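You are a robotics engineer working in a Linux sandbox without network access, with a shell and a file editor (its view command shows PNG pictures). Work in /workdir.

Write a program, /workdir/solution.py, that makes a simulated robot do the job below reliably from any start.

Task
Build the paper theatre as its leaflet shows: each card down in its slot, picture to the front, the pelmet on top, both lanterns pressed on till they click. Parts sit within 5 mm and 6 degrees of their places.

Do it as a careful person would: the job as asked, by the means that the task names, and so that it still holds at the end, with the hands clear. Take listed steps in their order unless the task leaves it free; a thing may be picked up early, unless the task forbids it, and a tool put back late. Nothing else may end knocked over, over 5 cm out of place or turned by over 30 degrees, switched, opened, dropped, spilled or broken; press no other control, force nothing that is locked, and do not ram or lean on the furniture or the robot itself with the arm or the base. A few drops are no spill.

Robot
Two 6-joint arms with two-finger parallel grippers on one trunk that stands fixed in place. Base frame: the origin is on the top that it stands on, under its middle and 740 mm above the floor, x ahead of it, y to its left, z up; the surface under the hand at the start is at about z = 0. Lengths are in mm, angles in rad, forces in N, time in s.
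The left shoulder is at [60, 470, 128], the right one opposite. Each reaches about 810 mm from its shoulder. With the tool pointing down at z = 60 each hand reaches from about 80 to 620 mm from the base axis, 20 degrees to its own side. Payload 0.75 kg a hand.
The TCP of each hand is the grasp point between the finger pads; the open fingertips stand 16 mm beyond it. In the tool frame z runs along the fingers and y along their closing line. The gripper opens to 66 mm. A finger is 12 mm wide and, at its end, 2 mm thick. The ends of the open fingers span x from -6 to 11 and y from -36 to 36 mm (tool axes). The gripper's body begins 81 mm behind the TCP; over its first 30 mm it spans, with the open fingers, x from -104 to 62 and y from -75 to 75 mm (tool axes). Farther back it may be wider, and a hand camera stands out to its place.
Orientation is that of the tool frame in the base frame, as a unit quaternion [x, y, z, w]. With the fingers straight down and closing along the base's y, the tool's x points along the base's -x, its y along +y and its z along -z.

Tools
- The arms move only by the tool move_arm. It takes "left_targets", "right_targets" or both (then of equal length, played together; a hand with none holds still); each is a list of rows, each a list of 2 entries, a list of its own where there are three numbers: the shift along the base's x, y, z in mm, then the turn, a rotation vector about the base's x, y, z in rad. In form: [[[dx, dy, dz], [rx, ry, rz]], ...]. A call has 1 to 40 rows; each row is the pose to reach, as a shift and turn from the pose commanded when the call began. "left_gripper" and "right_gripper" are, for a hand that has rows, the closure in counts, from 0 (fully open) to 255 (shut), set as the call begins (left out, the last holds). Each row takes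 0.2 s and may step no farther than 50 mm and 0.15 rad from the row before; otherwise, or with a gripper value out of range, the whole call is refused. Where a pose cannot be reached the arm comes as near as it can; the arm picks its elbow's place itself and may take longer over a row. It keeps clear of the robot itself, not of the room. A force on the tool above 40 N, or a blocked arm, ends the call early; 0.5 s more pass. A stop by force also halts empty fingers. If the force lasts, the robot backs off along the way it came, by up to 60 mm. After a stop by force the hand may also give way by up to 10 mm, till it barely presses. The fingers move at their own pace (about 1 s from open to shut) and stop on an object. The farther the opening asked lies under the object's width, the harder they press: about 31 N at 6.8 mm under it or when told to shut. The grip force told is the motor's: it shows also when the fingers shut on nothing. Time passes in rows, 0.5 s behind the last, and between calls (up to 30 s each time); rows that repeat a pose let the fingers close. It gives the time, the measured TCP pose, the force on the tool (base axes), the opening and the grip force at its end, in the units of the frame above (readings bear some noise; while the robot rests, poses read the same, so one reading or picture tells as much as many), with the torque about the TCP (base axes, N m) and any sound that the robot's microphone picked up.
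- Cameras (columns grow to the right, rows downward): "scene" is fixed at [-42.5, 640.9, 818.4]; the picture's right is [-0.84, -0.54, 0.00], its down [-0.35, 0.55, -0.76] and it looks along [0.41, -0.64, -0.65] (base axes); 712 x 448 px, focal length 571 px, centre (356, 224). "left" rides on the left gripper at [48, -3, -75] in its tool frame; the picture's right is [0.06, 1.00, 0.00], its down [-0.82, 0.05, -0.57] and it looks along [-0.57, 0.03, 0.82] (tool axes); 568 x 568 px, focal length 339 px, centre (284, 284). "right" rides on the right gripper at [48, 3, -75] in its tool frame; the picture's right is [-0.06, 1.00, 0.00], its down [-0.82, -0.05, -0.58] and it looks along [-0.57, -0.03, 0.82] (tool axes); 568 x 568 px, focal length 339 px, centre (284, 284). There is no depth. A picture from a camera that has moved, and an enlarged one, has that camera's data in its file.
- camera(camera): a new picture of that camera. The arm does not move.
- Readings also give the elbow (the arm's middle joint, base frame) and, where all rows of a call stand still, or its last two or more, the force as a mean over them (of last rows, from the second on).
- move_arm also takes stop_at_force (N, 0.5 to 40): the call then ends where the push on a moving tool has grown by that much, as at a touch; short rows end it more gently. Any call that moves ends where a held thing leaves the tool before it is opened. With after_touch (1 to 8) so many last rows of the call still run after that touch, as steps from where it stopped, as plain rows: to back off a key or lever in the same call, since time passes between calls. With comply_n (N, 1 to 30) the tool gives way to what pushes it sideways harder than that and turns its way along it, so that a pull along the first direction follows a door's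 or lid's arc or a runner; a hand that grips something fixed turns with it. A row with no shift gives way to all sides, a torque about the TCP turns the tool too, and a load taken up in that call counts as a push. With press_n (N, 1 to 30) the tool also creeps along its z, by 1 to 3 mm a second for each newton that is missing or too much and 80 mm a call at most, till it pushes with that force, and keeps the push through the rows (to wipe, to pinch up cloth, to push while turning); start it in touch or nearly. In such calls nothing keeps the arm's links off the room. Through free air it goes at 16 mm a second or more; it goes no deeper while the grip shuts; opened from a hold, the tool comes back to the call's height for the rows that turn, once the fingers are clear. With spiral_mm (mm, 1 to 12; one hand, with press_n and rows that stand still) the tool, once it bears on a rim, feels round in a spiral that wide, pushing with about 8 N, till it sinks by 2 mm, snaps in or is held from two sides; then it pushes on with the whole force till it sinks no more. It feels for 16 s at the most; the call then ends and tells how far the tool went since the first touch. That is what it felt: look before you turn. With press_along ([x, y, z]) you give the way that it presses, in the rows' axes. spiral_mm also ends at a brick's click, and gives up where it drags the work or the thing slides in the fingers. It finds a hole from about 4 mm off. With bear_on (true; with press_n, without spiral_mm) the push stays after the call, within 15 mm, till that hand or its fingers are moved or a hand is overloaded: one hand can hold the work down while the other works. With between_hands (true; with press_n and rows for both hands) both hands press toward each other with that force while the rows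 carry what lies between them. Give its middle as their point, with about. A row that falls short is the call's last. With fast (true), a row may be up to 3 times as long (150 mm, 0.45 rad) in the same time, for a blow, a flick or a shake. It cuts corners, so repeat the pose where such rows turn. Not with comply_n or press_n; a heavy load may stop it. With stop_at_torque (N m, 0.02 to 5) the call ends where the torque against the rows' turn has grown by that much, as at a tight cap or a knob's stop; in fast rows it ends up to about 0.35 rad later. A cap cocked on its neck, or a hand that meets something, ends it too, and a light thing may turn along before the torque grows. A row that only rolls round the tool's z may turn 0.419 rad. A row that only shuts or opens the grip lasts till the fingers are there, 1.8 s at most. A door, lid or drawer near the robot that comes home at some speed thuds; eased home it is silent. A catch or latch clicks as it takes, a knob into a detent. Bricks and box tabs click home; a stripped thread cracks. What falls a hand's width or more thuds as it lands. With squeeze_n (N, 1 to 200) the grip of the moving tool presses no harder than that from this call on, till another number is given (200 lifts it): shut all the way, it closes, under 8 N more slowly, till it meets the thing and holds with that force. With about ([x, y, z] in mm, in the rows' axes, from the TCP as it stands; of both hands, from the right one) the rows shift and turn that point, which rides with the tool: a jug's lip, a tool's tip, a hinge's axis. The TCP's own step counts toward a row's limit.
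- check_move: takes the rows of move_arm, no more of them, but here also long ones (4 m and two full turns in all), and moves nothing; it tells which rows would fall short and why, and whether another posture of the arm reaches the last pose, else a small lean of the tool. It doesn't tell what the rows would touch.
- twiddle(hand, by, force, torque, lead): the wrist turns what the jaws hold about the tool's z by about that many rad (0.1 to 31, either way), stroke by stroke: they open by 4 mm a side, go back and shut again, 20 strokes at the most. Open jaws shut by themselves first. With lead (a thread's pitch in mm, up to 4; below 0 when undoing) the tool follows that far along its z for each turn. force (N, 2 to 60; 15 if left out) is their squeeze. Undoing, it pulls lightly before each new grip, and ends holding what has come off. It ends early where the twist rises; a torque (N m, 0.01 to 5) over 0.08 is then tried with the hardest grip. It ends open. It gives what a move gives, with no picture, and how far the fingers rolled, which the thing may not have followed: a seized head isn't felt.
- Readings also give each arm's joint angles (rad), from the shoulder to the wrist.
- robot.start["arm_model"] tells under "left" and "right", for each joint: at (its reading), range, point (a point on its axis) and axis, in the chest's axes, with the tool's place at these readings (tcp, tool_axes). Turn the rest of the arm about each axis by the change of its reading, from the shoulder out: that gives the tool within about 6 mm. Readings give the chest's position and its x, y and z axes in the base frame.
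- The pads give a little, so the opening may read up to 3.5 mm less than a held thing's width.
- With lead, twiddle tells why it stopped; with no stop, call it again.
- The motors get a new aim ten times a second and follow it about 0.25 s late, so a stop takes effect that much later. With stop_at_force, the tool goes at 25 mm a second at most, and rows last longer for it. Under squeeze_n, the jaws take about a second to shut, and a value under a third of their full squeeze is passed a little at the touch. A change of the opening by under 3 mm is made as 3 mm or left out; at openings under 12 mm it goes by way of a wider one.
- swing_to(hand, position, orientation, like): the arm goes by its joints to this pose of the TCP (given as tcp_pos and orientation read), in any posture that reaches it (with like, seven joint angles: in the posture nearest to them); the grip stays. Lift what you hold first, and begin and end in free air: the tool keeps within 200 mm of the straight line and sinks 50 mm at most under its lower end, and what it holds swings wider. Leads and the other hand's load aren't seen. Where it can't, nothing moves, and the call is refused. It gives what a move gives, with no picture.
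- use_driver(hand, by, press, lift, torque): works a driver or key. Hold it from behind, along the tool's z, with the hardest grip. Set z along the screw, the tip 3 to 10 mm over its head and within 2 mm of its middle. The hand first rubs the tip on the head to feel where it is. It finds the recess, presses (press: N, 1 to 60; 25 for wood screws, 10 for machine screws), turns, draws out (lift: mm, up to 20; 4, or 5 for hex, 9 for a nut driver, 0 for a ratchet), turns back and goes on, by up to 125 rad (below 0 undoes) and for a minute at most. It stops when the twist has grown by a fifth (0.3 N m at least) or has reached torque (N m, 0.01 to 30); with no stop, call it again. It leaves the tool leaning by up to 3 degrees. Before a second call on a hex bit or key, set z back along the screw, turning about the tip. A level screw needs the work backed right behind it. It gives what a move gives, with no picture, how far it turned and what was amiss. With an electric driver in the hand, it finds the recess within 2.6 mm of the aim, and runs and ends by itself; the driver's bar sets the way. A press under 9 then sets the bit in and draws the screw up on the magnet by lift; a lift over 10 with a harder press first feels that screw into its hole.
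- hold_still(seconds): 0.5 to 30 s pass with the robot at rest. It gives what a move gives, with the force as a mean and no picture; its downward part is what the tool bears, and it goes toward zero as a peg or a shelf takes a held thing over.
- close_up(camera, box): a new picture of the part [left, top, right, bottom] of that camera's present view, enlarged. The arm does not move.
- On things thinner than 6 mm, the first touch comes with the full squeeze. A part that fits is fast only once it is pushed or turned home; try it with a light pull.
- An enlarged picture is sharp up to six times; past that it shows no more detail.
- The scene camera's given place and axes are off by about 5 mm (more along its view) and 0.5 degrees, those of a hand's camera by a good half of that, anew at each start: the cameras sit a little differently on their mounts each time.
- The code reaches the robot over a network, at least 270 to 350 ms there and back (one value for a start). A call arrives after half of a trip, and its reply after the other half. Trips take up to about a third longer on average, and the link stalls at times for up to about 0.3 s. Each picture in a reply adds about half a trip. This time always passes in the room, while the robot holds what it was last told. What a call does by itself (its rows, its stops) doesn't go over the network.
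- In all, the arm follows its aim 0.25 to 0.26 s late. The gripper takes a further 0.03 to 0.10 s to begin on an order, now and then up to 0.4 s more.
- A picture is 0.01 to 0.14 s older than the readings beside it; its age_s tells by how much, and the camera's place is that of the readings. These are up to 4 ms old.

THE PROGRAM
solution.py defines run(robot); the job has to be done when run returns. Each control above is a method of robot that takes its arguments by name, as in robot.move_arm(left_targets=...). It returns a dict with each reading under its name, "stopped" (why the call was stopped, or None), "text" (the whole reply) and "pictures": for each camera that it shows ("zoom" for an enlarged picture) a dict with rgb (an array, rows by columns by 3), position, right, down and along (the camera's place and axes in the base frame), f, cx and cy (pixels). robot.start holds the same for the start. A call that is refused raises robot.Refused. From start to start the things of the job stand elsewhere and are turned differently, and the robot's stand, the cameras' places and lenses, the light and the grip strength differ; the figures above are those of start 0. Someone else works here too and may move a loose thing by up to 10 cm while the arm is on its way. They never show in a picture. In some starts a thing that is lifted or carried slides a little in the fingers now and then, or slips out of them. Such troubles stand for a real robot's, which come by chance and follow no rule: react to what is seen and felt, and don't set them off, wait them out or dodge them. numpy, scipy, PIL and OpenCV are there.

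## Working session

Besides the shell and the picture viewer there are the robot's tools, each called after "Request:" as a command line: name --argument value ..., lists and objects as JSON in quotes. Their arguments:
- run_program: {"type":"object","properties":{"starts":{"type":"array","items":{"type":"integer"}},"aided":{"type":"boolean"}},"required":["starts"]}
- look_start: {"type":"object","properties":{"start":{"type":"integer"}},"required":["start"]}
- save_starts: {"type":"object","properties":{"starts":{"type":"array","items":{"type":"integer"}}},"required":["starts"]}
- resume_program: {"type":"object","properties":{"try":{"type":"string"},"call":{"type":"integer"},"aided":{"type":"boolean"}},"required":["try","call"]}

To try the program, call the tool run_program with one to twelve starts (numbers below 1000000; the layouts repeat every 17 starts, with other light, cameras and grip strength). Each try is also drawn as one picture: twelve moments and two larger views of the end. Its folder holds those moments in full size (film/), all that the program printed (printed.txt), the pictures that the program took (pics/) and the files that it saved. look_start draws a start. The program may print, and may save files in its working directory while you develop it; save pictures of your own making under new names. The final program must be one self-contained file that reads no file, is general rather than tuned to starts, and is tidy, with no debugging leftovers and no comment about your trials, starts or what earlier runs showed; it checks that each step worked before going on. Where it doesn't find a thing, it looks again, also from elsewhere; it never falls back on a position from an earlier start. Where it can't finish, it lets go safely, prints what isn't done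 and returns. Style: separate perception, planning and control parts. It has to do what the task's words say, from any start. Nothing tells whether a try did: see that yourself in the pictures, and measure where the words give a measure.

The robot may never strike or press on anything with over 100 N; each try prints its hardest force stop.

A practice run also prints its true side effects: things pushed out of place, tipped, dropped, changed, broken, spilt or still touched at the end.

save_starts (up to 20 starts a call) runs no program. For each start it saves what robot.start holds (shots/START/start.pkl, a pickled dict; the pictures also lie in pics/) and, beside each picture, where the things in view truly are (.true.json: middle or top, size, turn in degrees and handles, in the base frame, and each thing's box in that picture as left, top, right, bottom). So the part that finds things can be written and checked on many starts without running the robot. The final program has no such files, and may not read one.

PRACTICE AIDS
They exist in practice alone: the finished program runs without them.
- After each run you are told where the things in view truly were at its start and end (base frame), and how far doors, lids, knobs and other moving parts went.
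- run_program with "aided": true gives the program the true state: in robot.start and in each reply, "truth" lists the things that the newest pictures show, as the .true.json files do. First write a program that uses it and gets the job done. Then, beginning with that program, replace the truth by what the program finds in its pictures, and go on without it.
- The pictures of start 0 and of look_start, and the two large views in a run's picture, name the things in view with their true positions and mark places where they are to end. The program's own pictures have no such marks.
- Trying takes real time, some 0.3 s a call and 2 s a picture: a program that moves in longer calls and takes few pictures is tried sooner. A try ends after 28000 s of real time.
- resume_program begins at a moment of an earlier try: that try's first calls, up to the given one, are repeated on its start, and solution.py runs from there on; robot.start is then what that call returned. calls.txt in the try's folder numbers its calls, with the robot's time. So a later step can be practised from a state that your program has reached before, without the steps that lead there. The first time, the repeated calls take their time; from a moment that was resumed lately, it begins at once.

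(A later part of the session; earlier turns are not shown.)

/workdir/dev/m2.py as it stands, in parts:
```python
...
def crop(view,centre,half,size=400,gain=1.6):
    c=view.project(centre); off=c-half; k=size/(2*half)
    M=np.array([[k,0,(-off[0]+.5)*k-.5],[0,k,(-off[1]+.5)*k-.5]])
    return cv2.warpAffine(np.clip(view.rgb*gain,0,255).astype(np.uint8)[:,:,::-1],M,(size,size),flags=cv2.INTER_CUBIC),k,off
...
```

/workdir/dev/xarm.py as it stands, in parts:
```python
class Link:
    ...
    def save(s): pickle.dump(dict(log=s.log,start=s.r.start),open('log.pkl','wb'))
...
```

Request:
run_program --starts '[73,74,79,80,81,82,83,84,85,86,87,91]'

```text
start 73: the program ran to its end; ended at 1110 s after 652 calls; force stops 0; side effects: none; picture: runs/038_start73/film.png
truly, at the start (base frame, mm): flower bed card middle [184.0, 178.0, 21.0], turned -90.0 degrees; goose card middle [234.0, 108.0, 37.0], turned -90.0 degrees; owl card middle [234.0, 248.0, 40.0], turned -90.0 degrees; cake card middle [234.0, 178.0, 45.0], turned -90.0 degrees; hills card middle [289.0, 178.0, 37.0], turned -90.0 degrees; night sky card middle [356.0, 178.0, 69.0], turned -90.0 degrees; blossom tree card middle [287.0, -228.0, 57.0], turned -90.0 degrees; blossom tree card middle [291.0, -368.0, 57.0], turned -90.0 degrees; fir tree card middle [287.0, -298.0, 60.0], turned -90.0 degrees; fir tree card middle [352.0, -373.0, 60.0], turned -90.0 degrees; curtain card middle [352.0, -301.0, 71.0], turned -90.0 degrees; curtain card middle [356.0, -215.0, 71.0], turned -90.0 degrees; red pelmet middle [234.0, -298.0, 25.0], turned -90.0 degrees; yellow lantern middle [190.0, -292.0, 27.0], turned -97.0 degrees; yellow lantern middle [194.0, -351.0, 27.0], turned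 -102.0 degrees; theatre stage middle [249.0, -60.0, 15.0], turned -90.0 degrees
truly, at the end (base frame, mm): flower bed card middle [213.0, -63.0, 27.0], turned -90.0 degrees; goose card middle [237.0, -38.0, 43.0], turned -90.0 degrees; owl card middle [237.0, -88.0, 46.0], turned -90.0 degrees; cake card middle [261.0, -64.0, 51.0], turned -90.0 degrees; hills card middle [285.0, -64.0, 43.0], turned -90.0 degrees; night sky card middle [307.0, -64.0, 75.0], turned -90.0 degrees; blossom tree card middle [237.0, 6.0, 63.0], turned -90.0 degrees; blossom tree card middle [237.0, -133.0, 63.0], turned -90.0 degrees; fir tree card middle [261.0, -14.0, 66.0], turned -90.0 degrees; fir tree card middle [261.0, -113.0, 66.0], turned -90.0 degrees; curtain card middle [189.0, 12.0, 77.0], turned -89.0 degrees; curtain card middle [190.0, -139.0, 77.0], turned -89.0 degrees; red pelmet middle [191.0, -64.0, 153.0], turned -89.0 degrees; yellow lantern middle [189.0, -30.0, 33.0], turned -62.0 degrees; yellow lantern middle [189.0, -98.0, 33.0], turned 77.0 degrees; spacer strip middle [312.0, 500.0, 15.0], turned -90.0 degrees
The theatre is built.

start 74: the program ran to its end; ended at 1102 s after 599 calls; force stops 0; side effects: none; picture: runs/038_start74/film.png
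truly, at the start (base frame, mm): flower bed card middle [234.0, 78.0, 21.0], turned -90.0 degrees; goose card middle [284.0, 8.0, 37.0], turned -90.0 degrees; owl card middle [284.0, 148.0, 40.0], turned -90.0 degrees; cake card middle [284.0, 78.0, 45.0], turned -90.0 degrees; hills card middle [339.0, 78.0, 37.0], turned -90.0 degrees; night sky card middle [406.0, 78.0, 69.0], turned -90.0 degrees; blossom tree card middle [338.0, -328.0, 57.0], turned -90.0 degrees; blossom tree card middle [341.0, -468.0, 57.0], turned -90.0 degrees; fir tree card middle [338.0, -398.0, 60.0], turned -90.0 degrees; fir tree card middle [403.0, -473.0, 60.0], turned -90.0 degrees; curtain card middle [402.0, -400.0, 71.0], turned -90.0 degrees; curtain card middle [406.0, -315.0, 71.0], turned -90.0 degrees; red pelmet middle [284.0, -398.0, 25.0], turned -90.0 degrees; yellow lantern middle [236.0, -361.0, 27.0], turned -95.0 degrees; yellow lantern middle [241.0, -460.0, 27.0], turned -109.0 degrees; spacer strip middle [362.0, 450.0, 15.0], turned -90.0 degrees
truly, at the end (base frame, mm): flower bed card middle [259.0, -164.0, 27.0], turned -90.0 degrees; goose card middle [283.0, -139.0, 43.0], turned -90.0 degrees; owl card middle [283.0, -189.0, 46.0], turned -90.0 degrees; cake card middle [307.0, -164.0, 51.0], turned -90.0 degrees; hills card middle [331.0, -165.0, 43.0], turned -90.0 degrees; night sky card middle [357.0, -164.0, 75.0], turned -90.0 degrees; blossom tree card middle [283.0, -95.0, 63.0], turned -90.0 degrees; blossom tree card middle [283.0, -234.0, 63.0], turned -90.0 degrees; fir tree card middle [305.0, -114.0, 66.0], turned -90.0 degrees; fir tree card middle [308.0, -215.0, 66.0], turned -90.0 degrees; curtain card middle [235.0, -89.0, 77.0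], turned -89.0 degrees; curtain card middle [237.0, -239.0, 77.0], turned -89.0 degrees; red pelmet middle [237.0, -165.0, 153.0], turned -89.0 degrees; yellow lantern middle [235.0, -130.0, 33.0], turned -31.0 degrees; yellow lantern middle [235.0, -198.0, 33.0], turned -19.0 degrees; album front cover middle [312.0, 300.0, 18.0], turned -90.0 degrees
The theatre is built.

start 79: the program ran to its end; ended at 1122 s after 621 calls; force stops 0; side effects: none; picture: runs/038_start79/film.png
truly, at the start (base frame, mm): flower bed card middle [234.0, 128.0, 21.0], turned -90.0 degrees; goose card middle [284.0, 58.0, 37.0], turned -90.0 degrees; owl card middle [284.0, 198.0, 40.0], turned -90.0 degrees; cake card middle [284.0, 128.0, 45.0], turned -90.0 degrees; hills card middle [339.0, 128.0, 37.0], turned -90.0 degrees; night sky card middle [406.0, 128.0, 69.0], turned -90.0 degrees; blossom tree card middle [338.0, -278.0, 57.0], turned -90.0 degrees; blossom tree card middle [341.0, -418.0, 57.0], turned -90.0 degrees; fir tree card middle [338.0, -348.0, 60.0], turned -90.0 degrees; fir tree card middle [403.0, -423.0, 60.0], turned -90.0 degrees; curtain card middle [402.0, -350.0, 71.0], turned -90.0 degrees; curtain card middle [406.0, -265.0, 71.0], turned -90.0 degrees; red pelmet middle [284.0, -348.0, 25.0], turned -90.0 degrees; yellow lantern middle [248.0, -300.0, 24.0], turned -86.0 degrees; yellow lantern middle [249.0, -356.0, 27.0], turned -88.0 degrees; theatre stage middle [299.0, -110.0, 15.0], turned -90.0 degrees
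truly, at the end (base frame, mm): flower bed card middle [259.0, -114.0, 27.0], turned -90.0 degrees; goose card middle [283.0, -89.0, 43.0], turned -90.0 degrees; owl card middle [283.0, -139.0, 46.0], turned -90.0 degrees; cake card middle [307.0, -114.0, 51.0], turned -90.0 degrees; hills card middle [331.0, -114.0, 43.0], turned -90.0 degrees; night sky card middle [355.0, -114.0, 75.0], turned -90.0 degrees; blossom tree card middle [283.0, -44.0, 63.0], turned -90.0 degrees; blossom tree card middle [283.0, -184.0, 63.0], turned -90.0 degrees; fir tree card middle [307.0, -64.0, 66.0], turned -90.0 degrees; fir tree card middle [307.0, -165.0, 66.0], turned -90.0 degrees; curtain card middle [235.0, -39.0, 77.0], turned -89.0 degrees; curtain card middle [237.0, -189.0, 77.0], turned -89.0 degrees; red pelmet middle [238.0, -116.0, 153.0], turned -89.0 degrees; yellow lantern middle [235.0, -148.0, 33.0], turned 126.0 degrees; yellow lantern middle [235.0, -80.0, 33.0], turned 7.0 degrees; spacer strip middle [362.0, 450.0, 15.0], turned -90.0 degrees
The theatre is built.

start 80: the program ran to its end; ended at 1036 s after 590 calls; force stops 0; side effects: none; picture: runs/038_start80/film.png
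truly, at the start (base frame, mm): flower bed card middle [234.0, 128.0, 21.0], turned -90.0 degrees; goose card middle [284.0, 58.0, 37.0], turned -90.0 degrees; owl card middle [284.0, 198.0, 40.0], turned -90.0 degrees; cake card middle [284.0, 128.0, 45.0], turned -90.0 degrees; hills card middle [339.0, 128.0, 37.0], turned -90.0 degrees; night sky card middle [406.0, 128.0, 69.0], turned -90.0 degrees; blossom tree card middle [338.0, -278.0, 57.0], turned -90.0 degrees; blossom tree card middle [341.0, -418.0, 57.0], turned -90.0 degrees; fir tree card middle [338.0, -348.0, 60.0], turned -90.0 degrees; fir tree card middle [403.0, -423.0, 60.0], turned -90.0 degrees; curtain card middle [402.0, -350.0, 71.0], turned -90.0 degrees; curtain card middle [406.0, -265.0, 71.0], turned -90.0 degrees; red pelmet middle [284.0, -348.0, 25.0], turned -90.0 degrees; yellow lantern middle [244.0, -270.0, 27.0], turned -101.0 degrees; yellow lantern middle [245.0, -376.0, 27.0], turned -86.0 degrees; spacer strip middle [362.0, 450.0, 15.0], turned -90.0 degrees
truly, at the end (base frame, mm): flower bed card middle [265.0, -113.0, 27.0], turned -91.0 degrees; goose card middle [289.0, -87.0, 43.0], turned -90.0 degrees; owl card middle [288.0, -138.0, 46.0], turned -91.0 degrees; cake card middle [313.0, -113.0, 51.0], turned -91.0 degrees; hills card middle [337.0, -113.0, 43.0], turned -91.0 degrees; night sky card middle [358.0, -114.0, 75.0], turned -91.0 degrees; blossom tree card middle [289.0, -43.0, 63.0], turned -90.0 degrees; blossom tree card middle [288.0, -183.0, 63.0], turned -91.0 degrees; fir tree card middle [313.0, -64.0, 66.0], turned -90.0 degrees; fir tree card middle [312.0, -164.0, 66.0], turned -91.0 degrees; curtain card middle [242.0, -38.0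, 77.0], turned -90.0 degrees; curtain card middle [241.0, -188.0, 77.0], turned -90.0 degrees; red pelmet middle [243.0, -114.0, 153.0], turned -90.0 degrees; yellow lantern middle [240.0, -147.0, 33.0], turned -67.0 degrees; yellow lantern middle [241.0, -79.0, 33.0], turned -26.0 degrees; album front cover middle [312.0, 350.0, 18.0], turned -90.0 degrees
The theatre is built.

start 81: the program ran to its end; ended at 1074 s after 588 calls; force stops 0; side effects: none; picture: runs/038_start81/film.png
truly, at the start (base frame, mm): flower bed card middle [184.0, 128.0, 21.0], turned -90.0 degrees; goose card middle [234.0, 58.0, 37.0], turned -90.0 degrees; owl card middle [234.0, 198.0, 40.0], turned -90.0 degrees; cake card middle [234.0, 128.0, 45.0], turned -90.0 degrees; hills card middle [289.0, 128.0, 37.0], turned -90.0 degrees; night sky card middle [356.0, 128.0, 69.0], turned -90.0 degrees; blossom tree card middle [287.0, -278.0, 57.0], turned -90.0 degrees; blossom tree card middle [291.0, -418.0, 57.0], turned -90.0 degrees; fir tree card middle [287.0, -348.0, 60.0], turned -90.0 degrees; fir tree card middle [352.0, -423.0, 60.0], turned -90.0 degrees; curtain card middle [352.0, -351.0, 71.0], turned -90.0 degrees; curtain card middle [356.0, -265.0, 71.0], turned -90.0 degrees; red pelmet middle [234.0, -348.0, 25.0], turned -90.0 degrees; yellow lantern middle [179.0, -270.0, 27.0], turned -95.0 degrees; yellow lantern middle [188.0, -366.0, 27.0], turned -96.0 degrees; album leaflet middle [563.0, 550.0, 133.0], turned -90.0 degrees
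truly, at the end (base frame, mm): flower bed card middle [213.0, -112.0, 27.0], turned -90.0 degrees; goose card middle [237.0, -87.0, 43.0], turned -90.0 degrees; owl card middle [238.0, -137.0, 46.0], turned -90.0 degrees; cake card middle [260.0, -111.0, 51.0], turned -90.0 degrees; hills card middle [285.0, -111.0, 43.0], turned -90.0 degrees; night sky card middle [307.0, -112.0, 75.0], turned -90.0 degrees; blossom tree card middle [237.0, -42.0, 63.0], turned -90.0 degrees; blossom tree card middle [238.0, -182.0, 63.0], turned -90.0 degrees; fir tree card middle [261.0, -62.0, 66.0], turned -90.0 degrees; fir tree card middle [259.0, -162.0, 66.0], turned -90.0 degrees; curtain card middle [189.0, -36.0, 77.0], turned -89.0 degrees; curtain card middle [191.0, -187.0, 77.0], turned -89.0 degrees; red pelmet middle [190.0, -113.0, 153.0], turned -89.0 degrees; yellow lantern middle [190.0, -146.0, 33.0], turned -65.0 degrees; yellow lantern middle [189.0, -78.0, 33.0], turned -34.0 degrees; album front cover middle [262.0, 350.0, 18.0], turned -90.0 degrees
The theatre is built.

start 82: the program ran to its end; ended at 1122 s after 634 calls; force stops 0; side effects: none; picture: runs/038_start82/film.png
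truly, at the start (base frame, mm): flower bed card middle [234.0, 128.0, 21.0], turned -90.0 degrees; goose card middle [284.0, 58.0, 37.0], turned -90.0 degrees; owl card middle [284.0, 198.0, 40.0], turned -90.0 degrees; cake card middle [284.0, 128.0, 45.0], turned -90.0 degrees; hills card middle [339.0, 128.0, 37.0], turned -90.0 degrees; night sky card middle [406.0, 128.0, 69.0], turned -90.0 degrees; blossom tree card middle [337.0, -278.0, 57.0], turned -90.0 degrees; blossom tree card middle [341.0, -418.0, 57.0], turned -90.0 degrees; fir tree card middle [337.0, -348.0, 60.0], turned -90.0 degrees; fir tree card middle [402.0, -423.0, 60.0], turned -90.0 degrees; curtain card middle [402.0, -351.0, 71.0], turned -90.0 degrees; curtain card middle [406.0, -265.0, 71.0], turned -90.0 degrees; red pelmet middle [284.0, -348.0, 25.0], turned -90.0 degrees; yellow lantern middle [236.0, -318.0, 24.0], turned 106.0 degrees; yellow lantern middle [243.0, -383.0, 27.0], turned -85.0 degrees; theatre stage middle [299.0, -110.0, 15.0], turned -90.0 degrees
truly, at the end (base frame, mm): flower bed card middle [261.0, -105.0, 27.0], turned -90.0 degrees; goose card middle [286.0, -80.0, 43.0], turned -90.0 degrees; owl card middle [285.0, -130.0, 46.0], turned -90.0 degrees; cake card middle [309.0, -105.0, 51.0], turned -90.0 degrees; hills card middle [333.0, -105.0, 43.0], turned -90.0 degrees; night sky card middle [360.0, -105.0, 75.0], turned -90.0 degrees; blossom tree card middle [286.0, -35.0, 63.0], turned -90.0 degrees; blossom tree card middle [285.0, -175.0, 63.0], turned -90.0 degrees; fir tree card middle [310.0, -55.0, 66.0], turned -90.0 degrees; fir tree card middle [307.0, -156.0, 66.0], turned -90.0 degrees; curtain card middle [236.0, -29.0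, 77.0], turned -90.0 degrees; curtain card middle [237.0, -180.0, 77.0], turned -90.0 degrees; red pelmet middle [235.0, -106.0, 153.0], turned -89.0 degrees; yellow lantern middle [237.0, -139.0, 33.0], turned 105.0 degrees; yellow lantern middle [238.0, -71.0, 33.0], turned -26.0 degrees; spacer strip middle [362.0, 450.0, 15.0], turned -90.0 degrees
The theatre is built.

start 83: the program ran to its end; ended at 1190 s after 640 calls; force stops 0; side effects: none; picture: runs/038_start83/film.png
truly, at the start (base frame, mm): flower bed card middle [234.0, 128.0, 21.0], turned -90.0 degrees; goose card middle [284.0, 58.0, 37.0], turned -90.0 degrees; owl card middle [284.0, 198.0, 40.0], turned -90.0 degrees; cake card middle [284.0, 128.0, 45.0], turned -90.0 degrees; hills card middle [339.0, 128.0, 37.0], turned -90.0 degrees; night sky card middle [406.0, 128.0, 69.0], turned -90.0 degrees; blossom tree card middle [337.0, -278.0, 57.0], turned -90.0 degrees; blossom tree card middle [341.0, -418.0, 57.0], turned -90.0 degrees; fir tree card middle [337.0, -348.0, 60.0], turned -90.0 degrees; fir tree card middle [402.0, -423.0, 60.0], turned -90.0 degrees; curtain card middle [402.0, -351.0, 71.0], turned -90.0 degrees; curtain card middle [406.0, -265.0, 71.0], turned -90.0 degrees; red pelmet middle [284.0, -348.0, 25.0], turned -90.0 degrees; yellow lantern middle [231.0, -317.0, 24.0], turned -64.0 degrees; yellow lantern middle [243.0, -381.0, 27.0], turned -114.0 degrees; theatre stage middle [299.0, -110.0, 15.0], turned -90.0 degrees
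truly, at the end (base frame, mm): flower bed card middle [264.0, -108.0, 27.0], turned -90.0 degrees; goose card middle [288.0, -82.0, 43.0], turned -90.0 degrees; owl card middle [288.0, -133.0, 46.0], turned -90.0 degrees; cake card middle [311.0, -109.0, 51.0], turned -90.0 degrees; hills card middle [336.0, -108.0, 43.0], turned -90.0 degrees; night sky card middle [362.0, -108.0, 75.0], turned -90.0 degrees; blossom tree card middle [288.0, -38.0, 63.0], turned -90.0 degrees; blossom tree card middle [287.0, -178.0, 63.0], turned -90.0 degrees; fir tree card middle [312.0, -59.0, 66.0], turned -90.0 degrees; fir tree card middle [311.0, -159.0, 66.0], turned -89.0 degrees; curtain card middle [239.0, -32.0, 77.0], turned -90.0 degrees; curtain card middle [239.0, -183.0, 77.0], turned -89.0 degrees; red pelmet middle [238.0, -108.0, 153.0], turned -89.0 degrees; yellow lantern middle [240.0, -142.0, 33.0], turned 123.0 degrees; yellow lantern middle [240.0, -74.0, 33.0], turned -61.0 degrees; album front cover middle [312.0, 350.0, 18.0], turned -90.0 degrees
The theatre is built.

start 84: the program ran to its end; ended at 1151 s after 623 calls; force stops 0; side effects: none; picture: runs/038_start84/film.png
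truly, at the start (base frame, mm): flower bed card middle [234.0, 178.0, 21.0], turned -90.0 degrees; goose card middle [284.0, 108.0, 37.0], turned -90.0 degrees; owl card middle [284.0, 248.0, 40.0], turned -90.0 degrees; cake card middle [284.0, 178.0, 45.0], turned -90.0 degrees; hills card middle [339.0, 178.0, 37.0], turned -90.0 degrees; night sky card middle [406.0, 178.0, 69.0], turned -90.0 degrees; blossom tree card middle [338.0, -228.0, 57.0], turned -90.0 degrees; blossom tree card middle [341.0, -368.0, 57.0], turned -90.0 degrees; fir tree card middle [338.0, -298.0, 60.0], turned -90.0 degrees; fir tree card middle [403.0, -373.0, 60.0], turned -90.0 degrees; curtain card middle [402.0, -300.0, 71.0], turned -90.0 degrees; curtain card middle [406.0, -215.0, 71.0], turned -90.0 degrees; red pelmet middle [284.0, -298.0, 25.0], turned -90.0 degrees; yellow lantern middle [249.0, -276.0, 27.0], turned -72.0 degrees; yellow lantern middle [231.0, -377.0, 27.0], turned -93.0 degrees; theatre stage middle [299.0, -60.0, 15.0], turned -90.0 degrees
truly, at the end (base frame, mm): flower bed card middle [264.0, -63.0, 27.0], turned -91.0 degrees; goose card middle [288.0, -38.0, 43.0], turned -91.0 degrees; owl card middle [288.0, -88.0, 46.0], turned -91.0 degrees; cake card middle [312.0, -64.0, 51.0], turned -91.0 degrees; hills card middle [336.0, -64.0, 43.0], turned -91.0 degrees; night sky card middle [362.0, -64.0, 75.0], turned -91.0 degrees; blossom tree card middle [289.0, 6.0, 63.0], turned -91.0 degrees; blossom tree card middle [287.0, -134.0, 63.0], turned -91.0 degrees; fir tree card middle [313.0, -14.0, 66.0], turned -90.0 degrees; fir tree card middle [311.0, -115.0, 66.0], turned -90.0 degrees; curtain card middle [241.0, 12.0, 77.0],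 turned -90.0 degrees; curtain card middle [240.0, -138.0, 77.0], turned -90.0 degrees; red pelmet middle [242.0, -65.0, 153.0], turned -90.0 degrees; yellow lantern middle [240.0, -29.0, 33.0], turned 17.0 degrees; yellow lantern middle [239.0, -97.0, 33.0], turned -33.0 degrees; album front cover middle [312.0, 400.0, 18.0], turned -90.0 degrees
The theatre is built.

start 85: the program ran to its end; ended at 1227 s after 649 calls; force stops 0; side effects: none; picture: runs/038_start85/film.png
truly, at the start (base frame, mm): flower bed card middle [234.0, 128.0, 21.0], turned -90.0 degrees; goose card middle [284.0, 58.0, 37.0], turned -90.0 degrees; owl card middle [284.0, 198.0, 40.0], turned -90.0 degrees; cake card middle [284.0, 128.0, 45.0], turned -90.0 degrees; hills card middle [339.0, 128.0, 37.0], turned -90.0 degrees; night sky card middle [406.0, 128.0, 69.0], turned -90.0 degrees; blossom tree card middle [337.0, -278.0, 57.0], turned -90.0 degrees; blossom tree card middle [341.0, -418.0, 57.0], turned -90.0 degrees; fir tree card middle [337.0, -348.0, 60.0], turned -90.0 degrees; fir tree card middle [402.0, -423.0, 60.0], turned -90.0 degrees; curtain card middle [402.0, -351.0, 71.0], turned -90.0 degrees; curtain card middle [406.0, -265.0, 71.0], turned -90.0 degrees; red pelmet middle [284.0, -348.0, 25.0], turned -90.0 degrees; yellow lantern middle [250.0, -316.0, 27.0], turned -82.0 degrees; yellow lantern middle [244.0, -402.0, 24.0], turned 172.0 degrees; theatre stage middle [299.0, -110.0, 15.0], turned -90.0 degrees
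truly, at the end (base frame, mm): flower bed card middle [256.0, -100.0, 27.0], turned -89.0 degrees; goose card middle [280.0, -75.0, 43.0], turned -89.0 degrees; owl card middle [281.0, -126.0, 46.0], turned -89.0 degrees; cake card middle [304.0, -99.0, 51.0], turned -89.0 degrees; hills card middle [328.0, -99.0, 43.0], turned -89.0 degrees; night sky card middle [350.0, -99.0, 75.0], turned -89.0 degrees; blossom tree card middle [277.0, -30.0, 63.0], turned -89.0 degrees; blossom tree card middle [281.0, -170.0, 63.0], turned -89.0 degrees; fir tree card middle [302.0, -50.0, 66.0], turned -89.0 degrees; fir tree card middle [305.0, -150.0, 66.0], turned -89.0 degrees; curtain card middle [231.0, -25.0, 77.0], turned -89.0 degrees; curtain card middle [234.0, -176.0, 77.0], turned -88.0 degrees; red pelmet middle [233.0, -101.0, 153.0], turned -88.0 degrees; yellow lantern middle [232.0, -67.0, 33.0], turned 8.0 degrees; yellow lantern middle [233.0, -135.0, 33.0], turned 118.0 degrees; album front cover middle [312.0, 350.0, 18.0], turned -90.0 degrees
The theatre is built.

start 86: the program ran to its end; ended at 1076 s after 574 calls; force stops 0; side effects: none; picture: runs/038_start86/film.png
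truly, at the start (base frame, mm): flower bed card middle [234.0, 128.0, 21.0], turned -90.0 degrees; goose card middle [284.0, 58.0, 37.0], turned -90.0 degrees; owl card middle [284.0, 198.0, 40.0], turned -90.0 degrees; cake card middle [284.0, 128.0, 45.0], turned -90.0 degrees; hills card middle [339.0, 128.0, 37.0], turned -90.0 degrees; night sky card middle [406.0, 128.0, 69.0], turned -90.0 degrees; blossom tree card middle [338.0, -278.0, 57.0], turned -90.0 degrees; blossom tree card middle [341.0, -418.0, 57.0], turned -90.0 degrees; fir tree card middle [338.0, -348.0, 60.0], turned -90.0 degrees; fir tree card middle [403.0, -423.0, 60.0], turned -90.0 degrees; curtain card middle [402.0, -350.0, 71.0], turned -90.0 degrees; curtain card middle [406.0, -265.0, 71.0], turned -90.0 degrees; red pelmet middle [284.0, -348.0, 25.0], turned -90.0 degrees; yellow lantern middle [234.0, -327.0, 27.0], turned -102.0 degrees; yellow lantern middle [250.0, -391.0, 27.0], turned -97.0 degrees; spacer strip middle [362.0, 450.0, 15.0], turned -90.0 degrees
truly, at the end (base frame, mm): flower bed card middle [265.0, -114.0, 27.0], turned -91.0 degrees; goose card middle [289.0, -90.0, 43.0], turned -90.0 degrees; owl card middle [289.0, -141.0, 46.0], turned -91.0 degrees; cake card middle [313.0, -116.0, 51.0], turned -91.0 degrees; hills card middle [337.0, -116.0, 43.0], turned -91.0 degrees; night sky card middle [363.0, -117.0, 75.0], turned -91.0 degrees; blossom tree card middle [290.0, -46.0, 63.0], turned -91.0 degrees; blossom tree card middle [288.0, -185.0, 63.0], turned -91.0 degrees; fir tree card middle [314.0, -66.0, 66.0], turned -90.0 degrees; fir tree card middle [312.0, -166.0, 66.0], turned -91.0 degrees; curtain card middle [242.0, -39.0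, 77.0], turned -90.0 degrees; curtain card middle [241.0, -190.0, 77.0], turned -90.0 degrees; red pelmet middle [242.0, -116.0, 153.0], turned -90.0 degrees; yellow lantern middle [241.0, -81.0, 33.0], turned -45.0 degrees; yellow lantern middle [240.0, -149.0, 33.0], turned -12.0 degrees; album front cover middle [312.0, 350.0, 18.0], turned -90.0 degrees
The theatre is built.

start 87: the program ran to its end; ended at 1239 s after 683 calls; force stops 0; side effects: none; picture: runs/038_start87/film.png
truly, at the start (base frame, mm): flower bed card middle [234.0, 178.0, 21.0], turned -90.0 degrees; goose card middle [284.0, 108.0, 37.0], turned -90.0 degrees; owl card middle [284.0, 248.0, 40.0], turned -90.0 degrees; cake card middle [284.0, 178.0, 45.0], turned -90.0 degrees; hills card middle [339.0, 178.0, 37.0], turned -90.0 degrees; night sky card middle [406.0, 178.0, 69.0], turned -90.0 degrees; blossom tree card middle [337.0, -228.0, 57.0], turned -90.0 degrees; blossom tree card middle [341.0, -368.0, 57.0], turned -90.0 degrees; fir tree card middle [337.0, -298.0, 60.0], turned -90.0 degrees; fir tree card middle [402.0, -373.0, 60.0], turned -90.0 degrees; curtain card middle [402.0, -301.0, 71.0], turned -90.0 degrees; curtain card middle [406.0, -215.0, 71.0], turned -90.0 degrees; red pelmet middle [284.0, -298.0, 25.0], turned -90.0 degrees; yellow lantern middle [223.0, -254.0, 24.0], turned -69.0 degrees; yellow lantern middle [234.0, -376.0, 27.0], turned -82.0 degrees; theatre stage middle [299.0, -60.0, 15.0], turned -90.0 degrees
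truly, at the end (base frame, mm): flower bed card middle [264.0, -63.0, 27.0], turned -91.0 degrees; goose card middle [289.0, -38.0, 43.0], turned -90.0 degrees; owl card middle [288.0, -88.0, 46.0], turned -91.0 degrees; cake card middle [312.0, -64.0, 51.0], turned -91.0 degrees; hills card middle [336.0, -64.0, 43.0], turned -91.0 degrees; night sky card middle [363.0, -64.0, 75.0], turned -91.0 degrees; blossom tree card middle [289.0, 6.0, 63.0], turned -91.0 degrees; blossom tree card middle [287.0, -133.0, 63.0], turned -91.0 degrees; fir tree card middle [313.0, -14.0, 66.0], turned -91.0 degrees; fir tree card middle [311.0, -115.0, 66.0], turned -91.0 degrees; curtain card middle [241.0, 13.0, 77.0], turned -90.0 degrees; curtain card middle [241.0, -138.0, 77.0], turned -90.0 degrees; red pelmet middle [242.0, -63.0, 153.0], turned -90.0 degrees; yellow lantern middle [240.0, -97.0, 33.0], turned 82.0 degrees; yellow lantern middle [241.0, -29.0, 33.0], turned -26.0 degrees; green album page middle [400.0, 395.0, 16.0], turned -90.0 degrees
The theatre is built.

start 91: the program ran to its end; ended at 1097 s after 594 calls; force stops 0; side effects: none; picture: runs/038_start91/film.png
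truly, at the start (base frame, mm): flower bed card middle [234.0, 78.0, 21.0], turned -90.0 degrees; goose card middle [284.0, 8.0, 37.0], turned -90.0 degrees; owl card middle [284.0, 148.0, 40.0], turned -90.0 degrees; cake card middle [284.0, 78.0, 45.0], turned -90.0 degrees; hills card middle [339.0, 78.0, 37.0], turned -90.0 degrees; night sky card middle [406.0, 78.0, 69.0], turned -90.0 degrees; blossom tree card middle [338.0, -328.0, 57.0], turned -90.0 degrees; blossom tree card middle [341.0, -468.0, 57.0], turned -90.0 degrees; fir tree card middle [338.0, -398.0, 60.0], turned -90.0 degrees; fir tree card middle [403.0, -473.0, 60.0], turned -90.0 degrees; curtain card middle [402.0, -400.0, 71.0], turned -90.0 degrees; curtain card middle [406.0, -315.0, 71.0], turned -90.0 degrees; red pelmet middle [284.0, -398.0, 25.0], turned -90.0 degrees; yellow lantern middle [236.0, -361.0, 27.0], turned -95.0 degrees; yellow lantern middle [241.0, -460.0, 27.0], turned -109.0 degrees; spacer strip middle [362.0, 450.0, 15.0], turned -90.0 degrees
truly, at the end (base frame, mm): flower bed card middle [263.0, -161.0, 27.0], turned -90.0 degrees; goose card middle [287.0, -136.0, 43.0], turned -90.0 degrees; owl card middle [287.0, -186.0, 46.0], turned -90.0 degrees; cake card middle [311.0, -161.0, 51.0], turned -90.0 degrees; hills card middle [335.0, -161.0, 43.0], turned -90.0 degrees; night sky card middle [356.0, -161.0, 75.0], turned -90.0 degrees; blossom tree card middle [287.0, -91.0, 63.0], turned -90.0 degrees; blossom tree card middle [287.0, -230.0, 63.0], turned -90.0 degrees; fir tree card middle [311.0, -111.0, 66.0], turned -90.0 degrees; fir tree card middle [311.0, -211.0, 66.0], turned -90.0 degrees; curtain card middle [239.0, -85.0, 77.0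], turned -89.0 degrees; curtain card middle [241.0, -237.0, 77.0], turned -90.0 degrees; red pelmet middle [241.0, -161.0, 153.0], turned -89.0 degrees; yellow lantern middle [239.0, -127.0, 33.0], turned -35.0 degrees; yellow lantern middle [239.0, -195.0, 33.0], turned -20.0 degrees; thumb nut middle [224.0, 325.0, 12.0], turned -90.0 degrees
The theatre is built.
```

```bash
cd /workdir && python3 dev/tab.py 038 | sed -E 's/ [a-z]+\/[lr][0-9]+:[0-9]+( |$)/ /g; s/ [a-z]+\/[lr][0-9]+:[0-9]+( |$)/ /g; s/ [a-z]+\/[lr][0-9]+:[0-9]+( |$)/ /g;s/ [a-z]+\/[lr][0-9]+:[0-9]+( |$)/ /g'; ls runs/038_start85 runs/038_start85/film | head -30; python3 -c "
from PIL import Image
im=Image.open('runs/038_start85/film.png'); print(im.size); w,h=im.size
im.crop((0,int(h*0.58),w,h)).save('view/a.png')"
```

```text
start73 lantern/r0:69P2 pelmet/r0:71W2
start74 lantern/r0:73P3 flower/r16:28S1 owl/r40:35S4 
start79 goose/r24:32S2 firtre/r0:42S6 
start80 
start81 firtre/r0:41S1 
start82 flower/l32:32S2 blossom/r0:33S1 
start83 pelmet/r0:59W1
start84 rowof/l16:51A2 firtre/r0:37S1 
start85 lantern/r0:56['AGAIN'] lantern/r0:57P2 flower/l32:30S1 goose/r24:33S1 owl/l40:38S3 firtre/r0:39S1 nights/l40:35S1 
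start86 
start87 lantern/r25:3['FAULT a lantern does not lie as it seemed to'] rowof/l16:68A3S7 pelmet/r0:59A2
start91 lantern/r0:10['FAULT a lantern is not where it was'] 
runs/038_start85:
calls.txt
film
film.png
log.pkl
notes.txt
pics
printed.txt
solution.py

runs/038_start85/film:
00_0s.png
01_43s.png
02_94s.png
03_143s.png
04_204s.png
05_289s.png
06_403s.png
07_566s.png
08_778s.png
09_915s.png
10_1070s.png
11_1227s.png
(1280, 1000)
```

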